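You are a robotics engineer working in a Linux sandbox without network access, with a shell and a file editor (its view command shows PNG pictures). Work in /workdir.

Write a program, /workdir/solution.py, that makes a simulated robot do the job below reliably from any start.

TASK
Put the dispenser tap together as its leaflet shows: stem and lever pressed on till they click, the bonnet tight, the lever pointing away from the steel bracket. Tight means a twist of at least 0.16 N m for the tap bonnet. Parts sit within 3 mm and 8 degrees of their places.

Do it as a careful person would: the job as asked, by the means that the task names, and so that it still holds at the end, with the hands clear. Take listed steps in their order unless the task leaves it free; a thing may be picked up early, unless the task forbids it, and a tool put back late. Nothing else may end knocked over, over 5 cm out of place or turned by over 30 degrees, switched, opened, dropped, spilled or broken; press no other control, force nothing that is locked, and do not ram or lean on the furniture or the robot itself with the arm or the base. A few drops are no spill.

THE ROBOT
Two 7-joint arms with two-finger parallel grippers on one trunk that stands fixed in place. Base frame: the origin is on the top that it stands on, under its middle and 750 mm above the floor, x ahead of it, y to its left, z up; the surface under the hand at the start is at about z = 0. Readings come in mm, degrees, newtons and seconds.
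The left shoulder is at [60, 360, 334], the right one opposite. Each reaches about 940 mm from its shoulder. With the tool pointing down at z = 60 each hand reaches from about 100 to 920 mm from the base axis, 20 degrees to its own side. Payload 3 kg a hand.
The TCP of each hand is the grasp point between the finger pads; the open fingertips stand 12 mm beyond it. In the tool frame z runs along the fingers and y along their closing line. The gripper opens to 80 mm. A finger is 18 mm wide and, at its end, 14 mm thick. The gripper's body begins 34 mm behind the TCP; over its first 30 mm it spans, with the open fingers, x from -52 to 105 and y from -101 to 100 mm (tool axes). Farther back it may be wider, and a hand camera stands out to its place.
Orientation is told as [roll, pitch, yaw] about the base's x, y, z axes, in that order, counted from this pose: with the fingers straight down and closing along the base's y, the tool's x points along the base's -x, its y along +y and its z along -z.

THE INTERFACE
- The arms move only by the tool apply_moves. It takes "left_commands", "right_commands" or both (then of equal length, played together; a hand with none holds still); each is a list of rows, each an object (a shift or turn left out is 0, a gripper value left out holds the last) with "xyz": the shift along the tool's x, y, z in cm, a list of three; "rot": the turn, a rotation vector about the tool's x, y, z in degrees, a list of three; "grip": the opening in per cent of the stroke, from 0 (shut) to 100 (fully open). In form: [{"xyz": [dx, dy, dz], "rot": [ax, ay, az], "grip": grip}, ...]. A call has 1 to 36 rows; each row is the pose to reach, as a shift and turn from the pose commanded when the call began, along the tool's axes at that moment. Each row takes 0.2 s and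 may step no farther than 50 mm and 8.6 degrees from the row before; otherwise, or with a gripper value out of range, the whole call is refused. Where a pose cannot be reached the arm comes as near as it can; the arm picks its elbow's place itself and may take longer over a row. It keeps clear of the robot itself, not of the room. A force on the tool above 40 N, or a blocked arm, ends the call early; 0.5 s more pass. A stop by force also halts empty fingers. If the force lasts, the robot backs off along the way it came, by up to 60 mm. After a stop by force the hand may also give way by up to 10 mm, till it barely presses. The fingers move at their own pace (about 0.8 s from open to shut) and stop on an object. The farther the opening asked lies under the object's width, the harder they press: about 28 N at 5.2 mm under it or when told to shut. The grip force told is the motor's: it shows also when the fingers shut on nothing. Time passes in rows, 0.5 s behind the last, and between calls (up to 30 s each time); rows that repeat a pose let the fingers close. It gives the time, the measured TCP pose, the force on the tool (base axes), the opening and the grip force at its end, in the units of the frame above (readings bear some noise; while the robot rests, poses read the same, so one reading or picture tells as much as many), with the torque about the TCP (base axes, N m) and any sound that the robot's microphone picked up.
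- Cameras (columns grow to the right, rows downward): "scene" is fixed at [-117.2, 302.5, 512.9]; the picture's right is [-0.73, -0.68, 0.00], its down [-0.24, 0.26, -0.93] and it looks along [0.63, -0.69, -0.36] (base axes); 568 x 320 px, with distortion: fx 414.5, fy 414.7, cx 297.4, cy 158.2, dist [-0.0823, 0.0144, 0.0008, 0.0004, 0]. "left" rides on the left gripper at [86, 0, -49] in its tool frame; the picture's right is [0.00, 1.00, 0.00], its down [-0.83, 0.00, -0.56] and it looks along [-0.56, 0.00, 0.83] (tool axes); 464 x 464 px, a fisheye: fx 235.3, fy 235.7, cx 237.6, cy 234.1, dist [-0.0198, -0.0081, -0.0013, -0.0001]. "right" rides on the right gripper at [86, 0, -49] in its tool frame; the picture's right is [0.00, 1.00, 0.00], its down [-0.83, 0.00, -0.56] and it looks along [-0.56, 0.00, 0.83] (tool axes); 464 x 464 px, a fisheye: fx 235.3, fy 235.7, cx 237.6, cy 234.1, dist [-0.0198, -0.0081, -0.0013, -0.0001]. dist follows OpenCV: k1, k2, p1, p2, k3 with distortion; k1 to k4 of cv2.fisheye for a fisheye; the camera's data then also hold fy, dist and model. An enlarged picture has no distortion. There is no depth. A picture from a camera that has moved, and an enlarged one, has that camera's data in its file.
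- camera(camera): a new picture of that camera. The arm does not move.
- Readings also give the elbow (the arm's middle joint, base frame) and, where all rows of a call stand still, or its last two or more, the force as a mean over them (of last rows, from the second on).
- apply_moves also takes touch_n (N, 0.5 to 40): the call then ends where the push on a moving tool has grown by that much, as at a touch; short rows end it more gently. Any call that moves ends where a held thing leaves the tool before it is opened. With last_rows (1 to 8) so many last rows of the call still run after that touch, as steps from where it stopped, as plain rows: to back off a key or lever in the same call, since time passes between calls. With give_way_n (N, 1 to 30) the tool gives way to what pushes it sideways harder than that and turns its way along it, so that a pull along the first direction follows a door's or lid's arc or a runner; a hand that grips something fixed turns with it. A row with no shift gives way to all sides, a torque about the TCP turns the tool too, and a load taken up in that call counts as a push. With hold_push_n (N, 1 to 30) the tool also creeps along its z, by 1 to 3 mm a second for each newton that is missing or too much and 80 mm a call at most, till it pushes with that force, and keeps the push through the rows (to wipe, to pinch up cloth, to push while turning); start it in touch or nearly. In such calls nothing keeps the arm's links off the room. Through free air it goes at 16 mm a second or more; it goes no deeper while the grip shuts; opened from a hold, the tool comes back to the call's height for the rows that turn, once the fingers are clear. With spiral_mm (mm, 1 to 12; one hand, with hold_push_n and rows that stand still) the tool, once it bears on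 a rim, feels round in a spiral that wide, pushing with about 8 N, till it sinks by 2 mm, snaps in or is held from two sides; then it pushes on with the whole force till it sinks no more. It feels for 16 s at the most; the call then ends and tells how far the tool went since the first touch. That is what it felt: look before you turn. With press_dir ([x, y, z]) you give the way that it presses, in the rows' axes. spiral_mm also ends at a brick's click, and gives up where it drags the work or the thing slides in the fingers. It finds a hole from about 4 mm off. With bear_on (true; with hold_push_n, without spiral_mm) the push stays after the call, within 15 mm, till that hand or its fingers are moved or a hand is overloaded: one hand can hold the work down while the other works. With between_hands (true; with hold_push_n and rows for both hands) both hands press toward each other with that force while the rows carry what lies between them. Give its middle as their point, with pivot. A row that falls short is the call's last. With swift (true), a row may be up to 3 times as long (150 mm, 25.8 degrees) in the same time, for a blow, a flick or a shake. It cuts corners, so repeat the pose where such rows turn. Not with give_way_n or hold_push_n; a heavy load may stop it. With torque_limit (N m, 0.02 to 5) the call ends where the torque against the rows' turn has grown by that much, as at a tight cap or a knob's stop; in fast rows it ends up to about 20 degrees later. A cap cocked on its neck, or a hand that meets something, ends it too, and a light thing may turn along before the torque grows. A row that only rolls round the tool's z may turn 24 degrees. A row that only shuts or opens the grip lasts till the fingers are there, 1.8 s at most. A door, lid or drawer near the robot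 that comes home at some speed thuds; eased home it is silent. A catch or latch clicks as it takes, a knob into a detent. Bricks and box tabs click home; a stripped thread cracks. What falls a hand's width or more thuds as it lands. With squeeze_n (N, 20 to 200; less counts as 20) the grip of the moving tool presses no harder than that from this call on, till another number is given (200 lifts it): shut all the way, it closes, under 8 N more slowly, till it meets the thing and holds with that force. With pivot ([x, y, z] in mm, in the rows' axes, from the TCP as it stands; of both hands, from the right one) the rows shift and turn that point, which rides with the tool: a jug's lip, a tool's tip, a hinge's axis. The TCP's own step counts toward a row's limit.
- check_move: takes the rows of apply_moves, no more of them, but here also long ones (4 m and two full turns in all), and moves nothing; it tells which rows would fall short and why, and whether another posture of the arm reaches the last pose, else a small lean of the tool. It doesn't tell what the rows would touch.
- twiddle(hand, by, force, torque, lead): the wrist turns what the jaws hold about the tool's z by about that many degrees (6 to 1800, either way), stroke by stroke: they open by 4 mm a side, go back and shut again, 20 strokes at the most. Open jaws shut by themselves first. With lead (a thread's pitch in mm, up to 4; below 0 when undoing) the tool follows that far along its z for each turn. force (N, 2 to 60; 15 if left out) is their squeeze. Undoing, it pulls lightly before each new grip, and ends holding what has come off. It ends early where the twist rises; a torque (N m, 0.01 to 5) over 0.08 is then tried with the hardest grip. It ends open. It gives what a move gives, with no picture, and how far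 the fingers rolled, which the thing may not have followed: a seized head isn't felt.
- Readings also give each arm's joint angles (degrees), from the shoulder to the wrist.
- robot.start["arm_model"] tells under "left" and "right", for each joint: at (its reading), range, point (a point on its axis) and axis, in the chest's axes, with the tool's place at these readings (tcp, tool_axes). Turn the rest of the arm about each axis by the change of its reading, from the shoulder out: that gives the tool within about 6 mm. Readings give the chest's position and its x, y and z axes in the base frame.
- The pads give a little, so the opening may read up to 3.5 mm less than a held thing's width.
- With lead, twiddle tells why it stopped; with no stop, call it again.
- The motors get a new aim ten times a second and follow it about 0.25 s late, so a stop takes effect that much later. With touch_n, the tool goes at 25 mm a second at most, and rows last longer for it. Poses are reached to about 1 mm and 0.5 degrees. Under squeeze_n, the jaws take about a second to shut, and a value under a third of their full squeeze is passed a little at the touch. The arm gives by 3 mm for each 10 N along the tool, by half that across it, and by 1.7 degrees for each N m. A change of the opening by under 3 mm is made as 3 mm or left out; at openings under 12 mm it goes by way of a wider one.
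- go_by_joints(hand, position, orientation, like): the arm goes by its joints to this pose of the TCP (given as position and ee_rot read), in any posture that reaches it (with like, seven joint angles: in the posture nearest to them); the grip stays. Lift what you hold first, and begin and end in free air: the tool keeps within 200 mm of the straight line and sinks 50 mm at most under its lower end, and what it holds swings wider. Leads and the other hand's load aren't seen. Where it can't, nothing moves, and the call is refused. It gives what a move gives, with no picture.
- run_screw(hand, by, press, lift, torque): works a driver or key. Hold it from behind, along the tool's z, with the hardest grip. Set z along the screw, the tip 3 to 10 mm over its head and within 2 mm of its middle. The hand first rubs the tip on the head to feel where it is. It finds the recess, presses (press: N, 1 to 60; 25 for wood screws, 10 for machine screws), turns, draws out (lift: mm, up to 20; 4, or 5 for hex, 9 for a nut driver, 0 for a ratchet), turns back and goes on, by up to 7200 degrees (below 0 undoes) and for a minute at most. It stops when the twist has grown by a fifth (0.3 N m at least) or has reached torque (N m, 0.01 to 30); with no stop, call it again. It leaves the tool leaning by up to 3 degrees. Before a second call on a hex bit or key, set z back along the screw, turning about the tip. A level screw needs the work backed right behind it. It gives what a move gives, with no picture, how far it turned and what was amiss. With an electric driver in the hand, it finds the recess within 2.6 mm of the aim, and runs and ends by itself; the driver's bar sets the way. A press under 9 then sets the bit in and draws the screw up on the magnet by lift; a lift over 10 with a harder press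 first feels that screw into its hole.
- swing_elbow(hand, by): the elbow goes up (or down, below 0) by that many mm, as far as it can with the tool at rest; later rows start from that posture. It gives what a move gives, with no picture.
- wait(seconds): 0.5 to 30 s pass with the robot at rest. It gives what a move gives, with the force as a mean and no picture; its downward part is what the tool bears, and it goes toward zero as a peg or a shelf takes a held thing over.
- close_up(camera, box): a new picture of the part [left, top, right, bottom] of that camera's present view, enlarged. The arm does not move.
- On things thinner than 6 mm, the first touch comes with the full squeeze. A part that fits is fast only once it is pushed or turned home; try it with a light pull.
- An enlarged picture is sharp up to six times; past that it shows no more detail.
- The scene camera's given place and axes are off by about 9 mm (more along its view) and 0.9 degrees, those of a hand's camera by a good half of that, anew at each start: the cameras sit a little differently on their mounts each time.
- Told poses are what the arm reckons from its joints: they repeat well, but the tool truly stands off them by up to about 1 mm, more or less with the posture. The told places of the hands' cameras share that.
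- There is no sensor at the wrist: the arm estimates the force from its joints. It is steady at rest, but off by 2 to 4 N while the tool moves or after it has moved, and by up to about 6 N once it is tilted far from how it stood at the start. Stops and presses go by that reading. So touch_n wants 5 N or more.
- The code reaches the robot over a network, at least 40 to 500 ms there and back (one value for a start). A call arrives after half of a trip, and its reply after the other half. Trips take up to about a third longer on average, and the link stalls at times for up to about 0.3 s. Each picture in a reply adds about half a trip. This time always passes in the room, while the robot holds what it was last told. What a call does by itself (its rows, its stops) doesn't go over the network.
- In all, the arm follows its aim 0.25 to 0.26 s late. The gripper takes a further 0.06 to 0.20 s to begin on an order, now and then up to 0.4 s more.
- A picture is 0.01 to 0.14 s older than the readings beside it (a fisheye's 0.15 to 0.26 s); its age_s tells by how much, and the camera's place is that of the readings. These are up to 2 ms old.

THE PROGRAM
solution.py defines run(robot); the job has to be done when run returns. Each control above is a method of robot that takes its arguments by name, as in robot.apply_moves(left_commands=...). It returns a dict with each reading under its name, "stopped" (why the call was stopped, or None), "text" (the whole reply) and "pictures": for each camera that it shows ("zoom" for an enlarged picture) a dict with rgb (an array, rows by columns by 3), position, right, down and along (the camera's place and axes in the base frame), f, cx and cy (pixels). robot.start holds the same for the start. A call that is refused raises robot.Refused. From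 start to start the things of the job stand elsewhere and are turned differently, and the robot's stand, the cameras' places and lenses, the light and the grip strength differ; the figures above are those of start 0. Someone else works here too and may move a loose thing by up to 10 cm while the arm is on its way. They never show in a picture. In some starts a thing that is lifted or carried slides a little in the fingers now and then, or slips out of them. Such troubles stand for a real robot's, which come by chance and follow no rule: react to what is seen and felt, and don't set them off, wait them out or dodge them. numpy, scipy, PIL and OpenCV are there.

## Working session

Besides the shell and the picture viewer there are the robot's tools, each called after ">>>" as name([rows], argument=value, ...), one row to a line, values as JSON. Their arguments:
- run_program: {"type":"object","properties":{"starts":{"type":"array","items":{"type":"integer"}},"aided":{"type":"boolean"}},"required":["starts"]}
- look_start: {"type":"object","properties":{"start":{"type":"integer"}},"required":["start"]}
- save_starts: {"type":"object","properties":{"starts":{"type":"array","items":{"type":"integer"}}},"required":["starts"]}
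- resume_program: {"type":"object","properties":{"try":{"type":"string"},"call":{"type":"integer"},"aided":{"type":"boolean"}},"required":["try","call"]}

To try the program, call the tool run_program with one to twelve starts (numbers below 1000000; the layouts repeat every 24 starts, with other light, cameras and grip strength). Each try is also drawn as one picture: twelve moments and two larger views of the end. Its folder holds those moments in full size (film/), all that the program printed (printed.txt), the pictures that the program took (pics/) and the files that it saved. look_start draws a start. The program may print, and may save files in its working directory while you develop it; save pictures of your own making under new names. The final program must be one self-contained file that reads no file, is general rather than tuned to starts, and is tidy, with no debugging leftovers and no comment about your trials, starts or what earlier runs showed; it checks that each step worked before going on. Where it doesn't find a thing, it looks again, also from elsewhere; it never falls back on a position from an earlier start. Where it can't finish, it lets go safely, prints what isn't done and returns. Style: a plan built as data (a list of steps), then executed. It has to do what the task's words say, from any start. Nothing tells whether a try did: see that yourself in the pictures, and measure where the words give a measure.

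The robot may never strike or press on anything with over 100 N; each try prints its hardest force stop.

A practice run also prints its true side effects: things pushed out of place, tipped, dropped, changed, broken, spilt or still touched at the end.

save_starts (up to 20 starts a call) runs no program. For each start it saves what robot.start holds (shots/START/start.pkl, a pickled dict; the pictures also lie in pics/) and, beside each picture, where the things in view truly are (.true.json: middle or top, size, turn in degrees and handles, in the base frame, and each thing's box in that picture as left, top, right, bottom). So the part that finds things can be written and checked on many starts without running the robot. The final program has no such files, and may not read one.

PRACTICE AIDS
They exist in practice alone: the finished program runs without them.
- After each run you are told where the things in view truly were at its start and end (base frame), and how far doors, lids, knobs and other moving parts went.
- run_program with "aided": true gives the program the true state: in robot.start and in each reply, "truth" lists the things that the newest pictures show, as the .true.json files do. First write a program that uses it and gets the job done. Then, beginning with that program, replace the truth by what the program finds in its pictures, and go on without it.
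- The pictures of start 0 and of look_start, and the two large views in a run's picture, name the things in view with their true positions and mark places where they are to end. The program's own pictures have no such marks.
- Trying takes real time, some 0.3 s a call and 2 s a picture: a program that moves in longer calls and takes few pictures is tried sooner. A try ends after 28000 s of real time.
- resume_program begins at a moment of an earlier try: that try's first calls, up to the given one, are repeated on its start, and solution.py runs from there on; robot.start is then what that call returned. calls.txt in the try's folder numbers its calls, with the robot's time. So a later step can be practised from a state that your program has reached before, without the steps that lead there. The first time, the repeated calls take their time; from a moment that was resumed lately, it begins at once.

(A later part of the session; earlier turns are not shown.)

```bash
cd /workdir && cat src/a_core.py src/b_models.py
```

```text
"""Assembles the dispenser tap: seal cup, stem, spring, bonnet, lever.

Lengths are mm, angles degrees, poses 4x4 matrices in the robot's base frame.
"""
import functools
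import itertools

import cv2
import numpy as np
from scipy import ndimage
from scipy.spatial import ConvexHull
from scipy.spatial.transform import Rotation

X, Y, Z = np.eye(3)


class Failed(Exception):
    """A step did not work out."""


# ---------------------------------------------------------------- geometry

def unit(v):
    v = np.asarray(v, float)
    return v / np.maximum(np.linalg.norm(v, axis=-1, keepdims=True), 1e-12)


def turn(vector):
    return Rotation.from_rotvec(np.asarray(vector, float), degrees=True).as_matrix()


def turn_of(matrix):
    return Rotation.from_matrix(matrix).as_rotvec(degrees=True)


def pose(place=(0, 0, 0), axes=np.eye(3)):
    out = np.eye(4)
    out[:3, :3], out[:3, 3] = axes, place
    return out


def inverse(frame):
    return pose(-frame[:3, :3].T @ frame[:3, 3], frame[:3, :3].T)


def carry(frame, points):
    return np.asarray(points, float) @ frame[:3, :3].T + frame[:3, 3]


def carry_each(frames, points):
    return points @ frames[:, :3, :3].transpose(0, 2, 1) + frames[:, None, :3, 3]


def shifted(frame, by):
    return pose(frame[:3, 3] + by, frame[:3, :3])


def nudged(frame, step):
    """The pose shifted by step[:3] and turned by step[3:] about its own origin (outer axes)."""
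    return pose(frame[:3, 3] + step[:3], turn(step[3:]) @ frame[:3, :3])


def pivoted(frame, point, axes):
    """The pose turned about a point."""
    return pose(point, axes) @ shifted(frame, -np.asarray(point))


def spun(frame, degrees):
    """The pose turned about its own z."""
    return frame @ pose(axes=turn(degrees * Z))


def difference(start, goal):
    """The step by which one pose is nudged into the other."""
    return np.r_[goal[:3, 3] - start[:3, 3], turn_of(goal[:3, :3] @ start[:3, :3].T)]


def angle(a, b):
    return float(np.degrees(np.arccos(np.clip(unit(a) @ unit(b), -1, 1))))


def swing(a, b):
    """The smallest turn that takes direction a to direction b."""
    axis = np.cross(a, b)
    if np.linalg.norm(axis) < 1e-9:
        axis = np.cross(a, X if abs(unit(a)[0]) < 0.9 else Y)
    return turn(unit(axis) * angle(a, b))


def heading(yaw):
    return np.array([np.cos(np.radians(yaw)), np.sin(np.radians(yaw)), 0.0])


def yaw_of(v):
    return float(np.degrees(np.arctan2(v[1], v[0])))


def wrap(degrees):
    return (degrees + 180) % 360 - 180


def box(xs, ys, zs):
    return np.array(list(itertools.product(xs, ys, zs)), float)


def lathe(*profile, sides=40):
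    """Points of a round body about z, from (radius, height) pairs."""
    a = np.arange(sides) * 2 * np.pi / sides
    return np.vstack([np.c_[r * np.cos(a), r * np.sin(a), np.full(sides, z)] for r, z in profile])


def skin(spacing, *clouds):
    """Points spread over the faces of convex solids."""
    points = []
    for cloud in clouds:
        for a, b, c in cloud[ConvexHull(cloud).simplices]:
            count = int(3 * max(np.linalg.norm(e) for e in (b - a, c - b, a - c)) / spacing) + 1
            u, v = np.array([(i, j) for i in range(count + 1) for j in range(count + 1 - i)]).T / count
            points.append(a + np.outer(u, b - a) + np.outer(v, c - a))
    corners = np.vstack(clouds)
    points = np.vstack(points)
    return np.vstack([corners, points[np.unique((points / spacing).round(), axis=0, return_index=True)[1]]])


class Shape:
    """A union of convex solids, each given by points, with samples along its edges."""

    def __init__(self, *clouds, spacing=None):
        self.clouds = [np.asarray(c, float) for c in clouds]
        self.points = np.vstack(self.clouds)
        hulls = [ConvexHull(c) for c in self.clouds]
        self.planes = [np.unique(h.equations.round(4) + 0.0, axis=0) for h in hulls]
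        if spacing:
            self._sample_edges(hulls, spacing)

    def _sample_edges(self, hulls, spacing):
        rows = []
        for index, hull in enumerate(hulls):
            for face, neighbours in enumerate(hull.neighbors):
                for k, other in enumerate(neighbours):
                    n1, n2 = hull.equations[face, :3], hull.equations[other, :3]
                    if other < face or n1 @ n2 > 0.99999:
                        continue
                    a, b = hull.points[np.delete(hull.simplices[face], k)]
                    length = np.linalg.norm(b - a)
                    count = int(np.ceil(length / spacing))
                    rows += [[*(a + (b - a) * (i + 0.5) / count), *((b - a) / length), *n1, *n2,
                              length / count, index] for i in range(count)]
        rows = np.array(rows)
        self.at, self.along, self.n1, self.n2 = (rows[:, i:i + 3] for i in (0, 3, 6, 9))
        self.length, self.owner = rows[:, 12], rows[:, 13]
        self.sharp = (self.n1 * self.n2).sum(1) < 0.88

    def distance(self, points):
        """A lower bound on each point's distance from the shape; below zero inside."""
        return np.min([(points @ p[:, :3].T + p[:, 3]).max(-1) for p in self.planes], axis=0)

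    def hides(self, eye, points, owner=None):
        """Which of the points cannot be seen from the eye."""
        hidden = np.zeros(len(points), bool)
        for index, p in enumerate(self.planes):
            start = p[:, :3] @ eye + p[:, 3] + 0.02
            slope = (points - eye) @ p[:, :3].T
            t = -start / np.where(abs(slope) < 1e-9, 1e-9, slope)
            enter = np.where(slope < 0, t, 0).max(1)
            leave = np.where(slope >= 0, t, 1).min(1)
            cut = enter < np.minimum(leave, 1)
            hidden |= cut if owner is None else cut & (owner != index)
        return hidden

    def seen(self, view, frame):
        """Points, directions and lengths of the edges that the view should show of it at that pose."""
        eye = carry(inverse(frame), view.eye)
        front1, front2 = ((normals * (eye - self.at)).sum(1) > 0 for normals in (self.n1, self.n2))
        shown = np.flatnonzero((front1 != front2) | (self.sharp & front1))
        shown = shown[~self.hides(eye, self.at[shown], self.owner[shown])]
        shown = shown[view.shows(carry(frame, self.at[shown]))]
        return self.at[shown], self.along[shown], self.length[shown]


# ---------------------------------------------------------------- the things of the job

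def ring(radius, height, outward=1):
    """A hole's rim, drawn as a thin disc that stands just proud of the face around it."""
    return lathe((radius, height - 0.1 * outward), (radius, height + 0.05 * outward))


def paddle():
    a = np.radians(np.arange(0, 91, 15))
    outline = np.vstack([np.c_[34 + 5.9 * np.cos(a), s * (5 + 5.9 * np.sin(a))] for s in (1, -1)] + [(6, 7), (6, -7)])
    return np.array([(x, y, z) for x, y in outline for z in (13, 17.05)])


def along_x(points, height):
    return points[:, ::-1] + Z * height


RIM = 70.6
# The tap's frame: origin on the table under the bore, x toward the bracket's upright.
TAP = Shape(lathe((8, 37.3), (14, 43), (14, RIM)), ring(11.9, RIM), lathe((5.4, 17.6), (6.4, 37.4), sides=24),
            box((42.1, 44.9), (-29.8, 29.8), (0, 66)), box((-24.8, 44.9), (-29.8, 29.8), (0, 2.4)),
            box((-11.7, 11.7), (-51.7, 51.7), (0, 2.39)), along_x(lathe((8, 5), (8, 42.1), sides=24), 50),
            along_x(lathe((13.9, 37), (13.9, 42.1)), 50), *[lathe((5, 2.4), (5, 3.3), sides=20) + y * Y for y in (-42, 42)],
            spacing=1.5)
TAP_BULK = (lathe((8, 17), (14, 43), (14, RIM), sides=16), box((42, 45), (-30, 30), (0, 66)),
            box((0, 42), (-8, 8), (42, 58)), box((37, 64), (-14, 14), (36, 64)), box((-25, 45), (-30, 30), (0, 2.5)),
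            box((-12, 12), (-52, 52), (0, 2.5)), *[lathe((6, 0), (6, 5), sides=8) + y * Y for y in (-42, 42)])
# What the body hides of a part that sits in its bore.
BORE = Shape(lathe((11.9, 37), (11.9, 65.5)))
BOARD_TOP = 14.0
PEGS = [lathe((4, BOARD_TOP), (4, 26), sides=16) + (x, y, 0) for x, y in ((51.4, -40), (32.5, -13.2), (50.8, 31.3))]
BOARD = Shape(box((-82.5, 82.5), (-60, 60), (0, BOARD_TOP)), ring(10.3, BOARD_TOP) + (-54.9, 29.9, 0),
              ring(3.7, BOARD_TOP) + (0.3, 29.9, 0), *PEGS, spacing=2.5)
# The leaflet's frame: origin in the middle of its front foot, x toward its back.
LEAFLET = Shape(np.vstack([box([0], (-210, 210), [0]), box([96], (-210, 210), [265]), box([192], (-210, 210), [0])]), spacing=6)
LEAFLET_BULK = np.vstack([box((0, 192), (-210, 210), [0]), box((94, 98), (-210, 210), [265])])


class Grip:
    """A way to hold a part: the point held and the tool's pose in the part's frame, the width held and a cost.

    give: how far short of that pose the fingers may stay. twists: how far askew they may close.
    A rough grip is good only for moving the part about on the table.
    """

    def __init__(self, point, tool, width, cost=0.0, give=3, twists=(0,), rough=False):
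        self.point, self.tool, self.width, self.cost = np.array(point, float), tool, width, cost
        self.give, self.twists, self.rough = give, twists, rough

    def like(self, tool, rough=False):
        """The same grip as it has truly come about."""
        return Grip(self.point, tool, self.width, give=self.give, rough=self.rough or rough)


def grip_at(point, closing, pitch, depth, width, cost, aside=0, **options):
    """A grip on a point that lies depth beyond the TCP and aside of it, the fingers pitched about their closing line."""
    fingers = turn(pitch * closing) @ (-Z if abs(closing[2]) < 0.5 else X)
    axes = np.c_[np.cross(closing, fingers), closing, fingers]
    cost += abs(aside) / 2 + (pitch % 15 > 0)
    return Grip(point, pose(point - axes @ (aside, 0, depth), axes), width, cost, **options)


class Part:
    """A loose part. Its frame's z is its axis, pointing up when it sits in the tap.

    Heights of its origin in the tap: seat when it is home, landing where it first comes to rest, brink where it
    is about to enter, and entered once it is surely in. fall: how far above its landing it may be let go.
    rests: which way is up, in its own frame, as it lies on a table; handiest first.
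    sure: the share of its edges that fits in a good sighting. sway: how far a picture may correct its slant.
    soft: how far under its width the fingers close, if they are not to shut hard.
    """

    def __init__(self, name, solids, marks, heights, fall, rests, grips, sure, round_=True, sway=2.0, soft=None, clicks=False):
        self.name, self.fall, self.grips, self.sure, self.sway = name, fall, grips, sure, sway
        self.seat, self.landing, self.entered, self.brink = heights
        self.rests, self.round, self.soft, self.clicks = [unit(up) for up in rests], round_, soft, clicks
        self.shape = Shape(*solids, *marks, spacing=0.8)
        self.bulk = [cloud if len(cloud) % 40 else cloud[::2] for cloud in solids]
        self.skin = skin(2, *self.bulk)
        self.middle = (self.shape.points.min(0) + self.shape.points.max(0)) / 2
        self.top = self.shape.points[:, 2].max()
        self.radius = np.linalg.norm(self.shape.points - self.middle, axis=1).max()

    def lying(self, axes, place):
        """Its pose with those axes, its middle over the place and its lowest point level with it."""
        x, y, _ = place - axes @ self.middle
        return pose((x, y, place[2] - (self.shape.points @ axes[2]).min()), axes)

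    def resting(self, up, yaws, place):
        """Its poses at the place with that side up, as far as they differ."""
        yaws = yaws[:1] if self.round and abs(up[2]) > 0.99 else yaws
        return [self.lying(turn(yaw * Z) @ swing(up, Z), place) for yaw in yaws]

    def unspun(self, frame, like):
        """The same pose to this part, but turned about its axis as the other one is."""
        return pose(frame[:3, 3], swing(like[:3, 2], frame[:3, 2]) @ like[:3, :3]) if self.round else frame


def leaning(degrees):
    return turn(-degrees * Y) @ Z


PITCHES = range(-175, 181, 5)
ASKEW = (0, -10, 10, -20, 20, -30, 30, -40, 40)


def round_grips(height, depth, width, **options):
    return [grip_at(height * Z, Y, pitch, depth, width, abs(pitch) / 10, aside, give=5, **options)
            for pitch in PITCHES for aside in (0, -5, 5)]


def stem_grips():
    places = ((27, 6.8, 0), (31, 6.8, 1.5), (37, 6.8, 3), (9.9, 14.8, 5))
    return ([grip_at(height * Z, Y, pitch, 7.5, width, cost + abs(abs(pitch) - 85) / 8, twists=ASKEW, rough=cost > 2)
             for height, width, cost in places for pitch in PITCHES]
            + [grip_at(19.5 * Z, side * Z, pitch, 7, 38.9, 8, twists=ASKEW[:5], rough=True)
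               for side in (1, -1) for pitch in range(-30, 31, 5)])


def lever_grips():
    places = (((0, 0, 10), Y, 6, 17.9, 0, dict(give=8, twists=ASKEW)),
              ((15.5, 0, 13), X, 4, 49, 9, dict(give=5, twists=ASKEW[:5])),
              ((33, 0, 15), Y, 8, 21.6, 5, dict(twists=ASKEW[:5], rough=True)),
              ((0, 0, 9), Z, 6, 18.1, 5, dict(twists=ASKEW[:5], rough=True)))
    return [grip_at(np.array(point), side * closing, pitch, depth, width, cost + abs(pitch) / 10, aside, **options)
            for point, closing, depth, width, cost, options in places
            for side in (1, -1) for pitch in PITCHES for aside in (0, -5, 5)]


CUP = Part("seal cup", [lathe((5.8, 0), (9.9, 5.8), (9.9, 20))], [ring(4.8, 20)], heights=(46, 46, 67.5, RIM), fall=20,
           rests=[Z, X, -Z], grips=round_grips(15, 7, 19.8) + round_grips(8, 7, 19.8, rough=True),
           sure=0.65, soft=5)
STEM = Part("stem", [lathe((2.3, 0), (3.4, 1.2), (3.4, 9.3), sides=24), lathe((7.4, 8.85), (7.4, 10.85)),
                     lathe((3.4, 10.4), (3.4, 38.2), (2.8, 38.9), sides=24)], [], heights=(57.2, 58, 62, RIM), fall=0,
            rests=[leaning(98.2)], grips=stem_grips(), sure=0.52, clicks=True)
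SPRING = Part("spring", [lathe((7, 0), (7, 12))], [ring(5.7, 12), ring(5.7, 0, -1)], heights=(68, 68, 90, 96), fall=12,
              rests=[Z, X], grips=round_grips(7.5, 7, 14), sure=0.45, sway=0.2)
BONNET = Part("bonnet", [lathe((18, 0), (18, 13.1), (11.5, 20.8))], [ring(3.9, 20.8), ring(14.3, 0, -1)],
              heights=(63.3, 67.8, 73, 96), fall=3, rests=[Z, X, -Z], grips=round_grips(8, 5, 36), sure=0.6)
LEVER = Part("lever", [lathe((8.95, 0), (8.95, 17.1), (8, 18.1)), paddle()], [ring(4, 0, -1)], heights=(84.2, 85.3, 90, 96),
             fall=0, rests=[leaning(22), Y, -Y, -Z], grips=lever_grips(), sure=0.6, round_=False, clicks=True)
PARTS = (CUP, STEM, SPRING, BONNET, LEVER)
```

```bash
cd /workdir && cat src/c_vision.py src/d_kinematics.py src/e_collision.py
```

```text
# ---------------------------------------------------------------- fitting shapes to pictures

# The hand camera's nominal pose in the tool's frame: x right, y down, z along the view.
MOUNT = pose((86, 0, -49), Rotation.from_matrix([[0, -0.82645, -0.563], [1, 0, 0], [0, -0.563, 0.82645]]).as_matrix())


class View:
    """A picture of the hand's camera, with the pose of the tool and the opening of its fingers."""

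    def __init__(self, picture, tool, opening, mount):
        self.picture, self.rgb, self.tool, self.opening = picture, picture["rgb"], tool, opening
        self.f, self.centre = picture["f"], np.array([picture["cx"], picture["cy"]])
        self.fisheye = picture["dist"] if picture.get("model") == "fisheye" else None
        self.blockers = [(hand_shape(opening), tool)]
        self.set_mount(mount)
        smooth = cv2.GaussianBlur(self.rgb.astype(np.float32), (0, 0), 1.2)
        self.slopes = [cv2.Sobel(smooth, cv2.CV_32F, *d) / 8 for d in ((1, 0), (0, 1))]
        lit = smooth.max(2) > 3
        self.grain = max(float(np.percentile(np.linalg.norm(self.slopes[0], axis=2)[lit], 40)), 0.15)

    def set_mount(self, mount):
        self.camera = self.tool @ mount
        self.eye = self.camera[:3, 3]

    def project(self, points):
        v = (np.asarray(points, float) - self.eye) @ self.camera[:3, :3]
        if self.fisheye is None:
            return self.centre + self.f * v[..., :2] / np.maximum(v[..., 2:], 1e-3)
        t = np.arctan2(np.linalg.norm(v[..., :2], axis=-1, keepdims=True), v[..., 2:])
        t = t * (1 + sum(k * t ** (2 * i + 2) for i, k in enumerate(self.fisheye)))
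        return self.centre + self.f * t * unit(v[..., :2])

    def frames(self, points, border=4):
        pixels = self.project(points)
        inside = ((pixels > border) & (pixels < np.array(self.rgb.shape[1::-1]) - 1 - border)).all(-1)
        return inside & ((points - self.eye) @ self.camera[:3, 2] > 0.48 * np.linalg.norm(points - self.eye, axis=-1))

    def shows(self, points):
        shown = self.frames(points)
        for shape, frame in self.blockers:
            back = inverse(frame)
            shown[shown] = ~shape.hides(carry(back, self.eye), carry(back, points[shown]))
        return shown

    def scale(self, point):
        """Pixels to the millimetre at that point."""
        return self.f / np.linalg.norm(point - self.eye)

    def trace(self, points, along):
        """Pixels and unit normals of edges that pass through the points."""
        pixels = self.project(points)
        step = (self.project(points + 0.1 * along) - pixels) * 10
        return pixels, unit(step) @ np.array([[0.0, 1], [-1, 0]]), np.linalg.norm(step, axis=-1)

    def edge_strength(self, pixels, normals, offsets):
        """How strongly an edge shows across each normal at each offset, in units of the grain."""
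        tangents = normals @ np.array([[0.0, 1], [-1, 0]])
        line = pixels[:, None] + offsets[:, None] * normals[:, None]
        gx, gy = (sum(sample(slope, line + k * tangents[:, None]) for k in (-2.5, 0, 2.5)) / 3
                  for slope in self.slopes)
        across, lengthwise = (np.linalg.norm(gx * d[:, :1, None] + gy * d[:, 1:, None], axis=-1)
                              for d in (normals, tangents))
        return np.maximum(across - lengthwise, 0) / self.grain

    def nearest_edges(self, pixels, normals, reach):
        """The offset of the likeliest edge along each normal, and how clear it is (0 to 1)."""
        offsets = np.arange(-np.ceil(reach) - 1, np.ceil(reach) + 1.5)
        strength = self.edge_strength(pixels, normals, offsets)
        before, here, after = strength[:, :-2], strength[:, 1:-1], strength[:, 2:]
        clear = clearness(here) * (here >= np.maximum(before, after))
        rank = clear * here ** 0.25 * np.exp(-0.5 * (offsets[1:-1] / reach) ** 2)
        best = np.arange(len(pixels)), rank.argmax(1)
        bend = np.maximum(2 * here[best] - before[best] - after[best], 1e-6)
        between = np.clip((after[best] - before[best]) / (2 * bend), -0.5, 0.5)
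        return offsets[1:-1][best[1]] + between, clear[best]


def sample(image, pixels):
    pixels = np.ascontiguousarray(pixels, np.float32)
    return cv2.remap(image, pixels, None, cv2.INTER_LINEAR, borderMode=cv2.BORDER_REPLICATE)


def clearness(strength):
    return np.clip((strength - 0.8) / 2.2, 0, 1)


def adjust(sightings, frames, stiffness, reaches, anchors):
    """Moves poses till the edges of models lie on those in pictures; gives them and the share that fits.

    A sighting is a view, a model and a function that gives the model's pose from the poses sought.
    stiffness holds the poses to their anchors. reaches are the distances searched in turn.
    """
    def stepped(step):
        return [nudged(frame, part) for frame, part in zip(frames, step.reshape(-1, 6))]

    support, count = 0.0, 6 * len(frames)
    for reach in reaches:
        trials = [stepped(0.01 * e) for e in np.eye(count)]
        slopes, gaps, weights, widths, total, fitting = [], [], [], [], 1e-9, 0.0
        for view, model, place in sightings:
            frame = place(*frames)
            own, along, length = model.seen(view, frame)
            if len(own) < 4:
                continue
            points = carry(frame, own)
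            scale = view.scale(points.mean(0))
            pixels, normals, stretch = view.trace(points, along @ frame[:3, :3].T)
            offset, clear = view.nearest_edges(pixels, normals, max(reach * scale, 2))
            pull = ((view.project(points + 0.1 * np.eye(3)[:, None]) - pixels) * normals).sum(2).T * 10 / scale
            length = length * stretch / scale
            slopes.append(np.stack([((carry(place(*t), own) - points) * pull).sum(1) * 100 for t in trials], 1))
            gaps.append(offset / scale)
            weights.append(length * clear * min(scale, 3.5) ** 2 / 25)
            widths.append(np.full(len(points), max(0.4 * reach, 0.8 / scale)))
            total += length.sum()
            fitting += (length * clear * (abs(offset) < max(1.2, 0.3 * scale))).sum()
        support = fitting / max(total, 30 * len(sightings))
        if not slopes:
            break
        slopes, gaps, weights, widths = map(np.concatenate, (slopes, gaps, weights, widths))
        drift = np.concatenate([difference(anchor, frame) for anchor, frame in zip(anchors, frames)])
        step, damping = np.zeros(count), np.diag(np.resize([0.1] * 3 + [0.005] * 3, count))
        for _ in range(4):
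            trust = 4 * weights / (1 + ((gaps - slopes @ step) / widths) ** 2)
            step = np.linalg.solve((slopes.T * trust) @ slopes + stiffness + damping,
                                   slopes.T @ (trust * gaps) - stiffness @ drift)
        frames = stepped(step)
    return frames, support


def fit(model, views, frame, stiffness, reaches, pivot=np.zeros(3)):
    """Fits one model's pose, held at a point of its own, to the views; gives it and the share of its edges that fits."""
    start, back = frame @ pose(pivot), pose(-pivot)
    frames, support = adjust([(view, model, lambda f: f @ back) for view in views], [start], stiffness, reaches, [start])
    return frames[0] @ back, support


def springs(*spreads):
    """Stiffness that lets a pose stray by about so many mm (three) and degrees (three)."""
    return np.diag(1 / np.square(spreads))


def edge_cells(view, size):
    """For eight directions, whether an edge shows in or next to each cell of that many pixels."""
    gx, gy = view.slopes
    directions = np.arange(8) * np.pi / 8
    slopes = [np.linalg.norm(gx * np.cos(a) + gy * np.sin(a), axis=2) for a in directions]
    width = int(size) | 1
    cells = []
    for k in range(8):
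        found = clearness((slopes[k] - 1.5 * slopes[(k + 4) % 8]) / view.grain)
        found = cv2.dilate(cv2.blur(found, (3, 3)), np.ones((width, width), np.uint8))
        found = cv2.resize(found, None, fx=1 / size, fy=1 / size, interpolation=cv2.INTER_AREA)
        cells.append(np.pad(0.5 * found + 0.5 * cv2.dilate(found, np.ones((3, 3), np.uint8)), 1))
    return np.array(cells)


def search(model, views, frames, shifts, step, keep):
    """Tries each pose at each shift against the views' edges; gives the few best poses."""
    centre = np.mean([f[:3, 3] for f in frames], axis=0) + shifts.mean(0)
    sizes = [max(step * v.scale(centre), 1.0) for v in views]
    maps = [edge_cells(v, s) for v, s in zip(views, sizes)]
    best = []
    for frame in frames:
        frame, score = shifted(frame, shifts.mean(0)), np.zeros(len(shifts))
        for view, size, cells in zip(views, sizes, maps):
            points, along, length = model.seen(view, frame)
            if len(points) < 4:
                continue
            pixels, normals, stretch = view.trace(carry(frame, points), along @ frame[:3, :3].T)
            length = np.cumsum(length * stretch) / view.scale(centre)
            some = np.searchsorted(length, (np.arange(90) + 0.5) * length[-1] / 90)
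            direction = np.round(np.arctan2(normals[some, 1], normals[some, 0]) * 8 / np.pi).astype(int) % 8
            moved = view.project(frame[:3, 3] + shifts - shifts.mean(0)) - view.project(frame[:3, 3])
            at = np.clip(((pixels[some] + moved[:, None] + 0.5) / size + 1).astype(int), 0, cells.shape[1] - 1)
            score += (cells[direction, at[..., 1], at[..., 0]].mean(1) - 0.45) * length[-1]
        best.append((score.max(), shifted(frame, shifts[score.argmax()] - shifts.mean(0))))
    return [frame for _, frame in sorted(best, key=lambda b: -b[0])[:keep]]


def grid(span, step, heights=(0,)):
    side = np.arange(-span, span + step / 2, step)
    return box(side, side, heights)


# ---------------------------------------------------------------- the right arm's kinematics

SHOULDER = np.array([60.0, -360, 334])
LINKS = np.array([SHOULDER, (0, 0, 0), (0, 0, 316), (82.5, 0, 0), (-82.5, 0, 384), (0, 0, 0), (-88, 0, 207)])
JOINT_AXES = (2, 1, 2, 1, 2, 1, 2)
JOINT_RANGE = np.array([(-164, 164), (-99, 99), (-164, 164), (6, 174), (-164, 164), (-33, 179), (-209, 119)])


def about(axis, radians):
    """A stack of turns about one coordinate axis."""
    i, j = (axis + 1) % 3, (axis + 2) % 3
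    out = np.zeros(np.shape(radians) + (3, 3))
    out[..., axis, axis] = 1
    out[..., i, i] = out[..., j, j] = np.cos(radians)
    out[..., j, i] = np.sin(radians)
    out[..., i, j] = -out[..., j, i]
    return out


def link_frames(joints):
    """The poses of the seven links for each posture; the last one is the tool's."""
    joints = np.radians(joints)
    frames = np.zeros(joints.shape + (4, 4))
    frames[..., 3, 3] = 1
    place, axes = np.zeros(3), np.eye(3)
    for i, (link, axis) in enumerate(zip(LINKS, JOINT_AXES)):
        place = place + axes @ link
        axes = axes @ about(axis, joints[..., i])
        frames[..., i, :3, :3], frames[..., i, :3, 3] = axes, place
    return frames


def tool_at(joints):
    return link_frames(joints)[..., 6, :, :]


def joint_room(joints):
    """Degrees left to the nearest joint limit."""
    return np.minimum(joints - JOINT_RANGE[:, 0], JOINT_RANGE[:, 1] - joints).min(-1)


def postures(tool, step=4):
    """Postures that put the tool at that pose, sampled along the last joint."""
    q7 = np.radians(np.arange(*JOINT_RANGE[6], step)).repeat(2)
    branch = np.resize([1, -1], len(q7))
    wrist_axes = tool[:3, :3] @ about(2, -q7)
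    reach = SHOULDER - tool[:3, 3] + wrist_axes @ LINKS[6]
    upper, lower = LINKS[2] + LINKS[3], LINKS[4]
    a, b, far = np.linalg.norm(upper), np.linalg.norm(lower), np.linalg.norm(reach, axis=1)
    with np.errstate(invalid="ignore"):
        q4 = np.radians(angle(upper, lower)) + np.arccos((far ** 2 - a * a - b * b) / (2 * a * b))
        back = -about(1, -q4) @ upper - lower
        x, y, z = np.einsum("nji,nj->in", wrist_axes, reach)
        q6 = branch * np.arccos(back[:, 2] / np.hypot(x, z)) - np.arctan2(x, z)
    q5 = np.arctan2(0, back[:, 0]) - np.arctan2(y, np.cos(q6) * x + np.sin(q6) * z)
    m = wrist_axes @ (about(1, q4) @ about(2, q5) @ about(1, q6)).transpose(0, 2, 1)
    q1, q3 = np.arctan2(m[:, 1, 2], m[:, 0, 2]), np.arctan2(m[:, 2, 1], -m[:, 2, 0])
    q2 = np.arctan2(np.hypot(m[:, 0, 2], m[:, 1, 2]), m[:, 2, 2])
    found = np.degrees(np.r_[np.c_[q1, q2, q3, q4, q5, q6, q7], np.c_[q1 + np.pi, -q2, q3 + np.pi, q4, q5, q6, q7]])
    middle = JOINT_RANGE.mean(1)
    found = wrap(found - middle) + middle
    return found[joint_room(found) > 0]


def between(start, goal, step, turn_step):
    """Poses along the straight way from one pose to another, the goal included."""
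    way = difference(start, goal)
    count = int(max(np.linalg.norm(way[:3]) / step, np.linalg.norm(way[3:]) / turn_step)) + 1
    return [nudged(start, way * (i + 1) / count) for i in range(count)]


def follow(joints, tools):
    """The postures that the arm takes, with the least joint motion, along a row of tool poses."""
    path = []
    for tool in tools:
        for _ in range(3):
            frames = link_frames(joints)
            axes = frames[np.arange(7), :3, JOINT_AXES]
            slopes = np.c_[np.cross(axes, frames[6, :3, 3] - frames[:, :3, 3]) / 300, axes].T
            gap = np.r_[(tool[:3, 3] - frames[6, :3, 3]) / 300,
                        np.radians(turn_of(tool[:3, :3] @ frames[6, :3, :3].T))]
            joints = joints + np.degrees(slopes.T @ np.linalg.solve(slopes @ slopes.T + 1e-4 * np.eye(6), gap))
        path.append(joints)


# ---------------------------------------------------------------- keeping clear

def prism(outline, ys):
    """A solid from an outline in x and z, drawn out along y."""
    return np.array([(x, y, z) for x, z in outline for y in ys], float)


FINGER = (prism([(s * x, z) for s in (-1, 1) for x, z in ((8.8, -6), (8.8, 9.5), (6.5, 12))], (0, 15)),
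          np.vstack([box((-9, 9), (8, 15), [4]), box((-10.5, 10.5), (12, 27), (-24, -34))]))
PALM = (box((-20, 20), (-103, 103), (-34, -100)), box((-31, 31), (-50, 50), (-75, -113)),
        box((-52, -20), (-18, 18), (-46, -84)),
        prism([(70, -50), (103, -49), (116, -72), (100, -90), (70, -80)], (-18, 18)),
        prism([(20, -85), (30, -105), (100, -90), (70, -65)], (-10, 10)),
        lathe((46, -110), (46, -165), sides=12), box((-30, 30), (-92, 80), (-113, -160)))
TRUNK = box((-250, 70), (-35, 35), (0, 1200))
PALM_MARGIN, LINK_MARGIN, SLIT = 3, 15, 0.4

# Balls that cover the arm's links: link, centre in the link's frame, radius.
BALLS = np.array([(2, 0, 0, -170, 62), (2, 0, 0, -90, 62), (3, 0, -52, 0, 62), (3, 0, 52, 0, 62),
                  (4, 0, 0, -320, 62), (4, 0, 0, -245, 60), (4, 0, 55, -180, 45), (4, 0, 80, -120, 38),
                  (4, 0, 85, -60, 40), (4, 0, 78, 0, 54), (5, 0, 0, 0, 56), (5, -44, 0, 0, 54),
                  (5, -88, 0, -55, 48), (5, -88, 0, 0, 50), (5, -88, 0, 45, 48)], float)
# Rods that the hand and wrist must miss: link, two ends in the link's frame, radius, balls they may touch.
RODS = [(0, (0, 0, -334), (0, 0, -60), 75, 5), (1, (0, -70, 0), (0, 70, 0), 60, 6), (1, (0, 0, 0), (0, 0, 250), 62, 7),
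        (4, (0, 0, -330), (0, 0, -230), 58, len(BALLS)), (4, (0, 50, -200), (0, 88, -40), 32, len(BALLS))]


class Solid:
    """An obstacle, to be missed by the margin."""

    def __init__(self, clouds, frame=np.eye(4), margin=0.0):
        self.shape, self.margin = Shape(*[carry(frame, c) for c in clouds]), margin
        self.low, self.high = self.shape.points.min(0), self.shape.points.max(0)


class Hand:
    """Points on the hand in the tool's frame, as close together as asked, and the room that each needs."""

    def __init__(self, finger_spacing, palm_spacing):
        finger, palm = skin(finger_spacing, *FINGER), skin(palm_spacing, *PALM)
        self.shut = np.vstack([finger, finger * (1, -1, 1), palm])
        self.spread = np.outer(np.repeat([0.5, -0.5, 0], [len(finger), len(finger), len(palm)]), Y)
        self.room = np.repeat([0.0, PALM_MARGIN], [2 * len(finger), len(palm)])

    def gaps(self, solids, tools, openings, enough):
        """For each tool pose, the room that the hand keeps from the solids at that opening."""
        points = self.shut + np.reshape(openings, (-1, 1, 1)) * self.spread
        return gap(solids, carry_each(np.array(tools), points), self.room, enough)


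HAND_CORNERS, COARSE_HAND, FINE_HAND = Hand(500, 500), Hand(8, 20), Hand(3.5, 10)


def hand_shape(opening):
    """What of the hand can come between its camera and a thing."""
    return Shape(PALM[0], *[(cloud + Y * opening / 2) * (1, side, 1) for cloud in FINGER for side in (1, -1)])


def gap(solids, points, room=0.0, enough=40.0):
    """For each row of points, how much more than their room they keep from the solids, up to enough."""
    room = np.broadcast_to(room, points.shape[:-1])
    least = np.full(room.shape, float(enough))
    low, high = points - room[..., None], points + room[..., None]
    lowest, highest = low.min((0, 1)), high.max((0, 1))
    for solid in solids:
        under, over = solid.low - enough - solid.margin, solid.high + enough + solid.margin
        if (highest > under).all() and (lowest < over).all():
            near = ((high > under) & (low < over)).all(2)
            least[near] = np.minimum(least[near], solid.shape.distance(points[near]) - room[near] - solid.margin)
    return least.min(1)


def links_gap(solids, path):
    """For each posture, the room that the arm's links keep from the solids and from each other."""
    frames = link_frames(path)
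    holders = frames[:, BALLS[:, 0].astype(int)]
    balls = (holders[..., :3, :3] @ BALLS[:, 1:4, None])[..., 0] + holders[..., :3, 3]
    least = gap(solids, balls, BALLS[:, 4] + LINK_MARGIN)
    points = np.concatenate([balls, carry_each(frames[:, 6], np.vstack(PALM))], axis=1)
    radii = np.r_[BALLS[:, 4], np.zeros(points.shape[1] - len(BALLS))] + LINK_MARGIN
    for link, start, end, radius, first in RODS:
        a, b = carry_each(frames[:, link], np.array([start, end], float)).transpose(1, 0, 2)[:, :, None]
        t = np.clip(((points[:, first:] - a) * (b - a)).sum(-1) / ((b - a) ** 2).sum(-1), 0, 1)
        apart = np.linalg.norm(points[:, first:] - a - t[..., None] * (b - a), axis=-1)
        least = np.minimum(least, (apart - radii[first:]).min(1) - radius)
    return least
```

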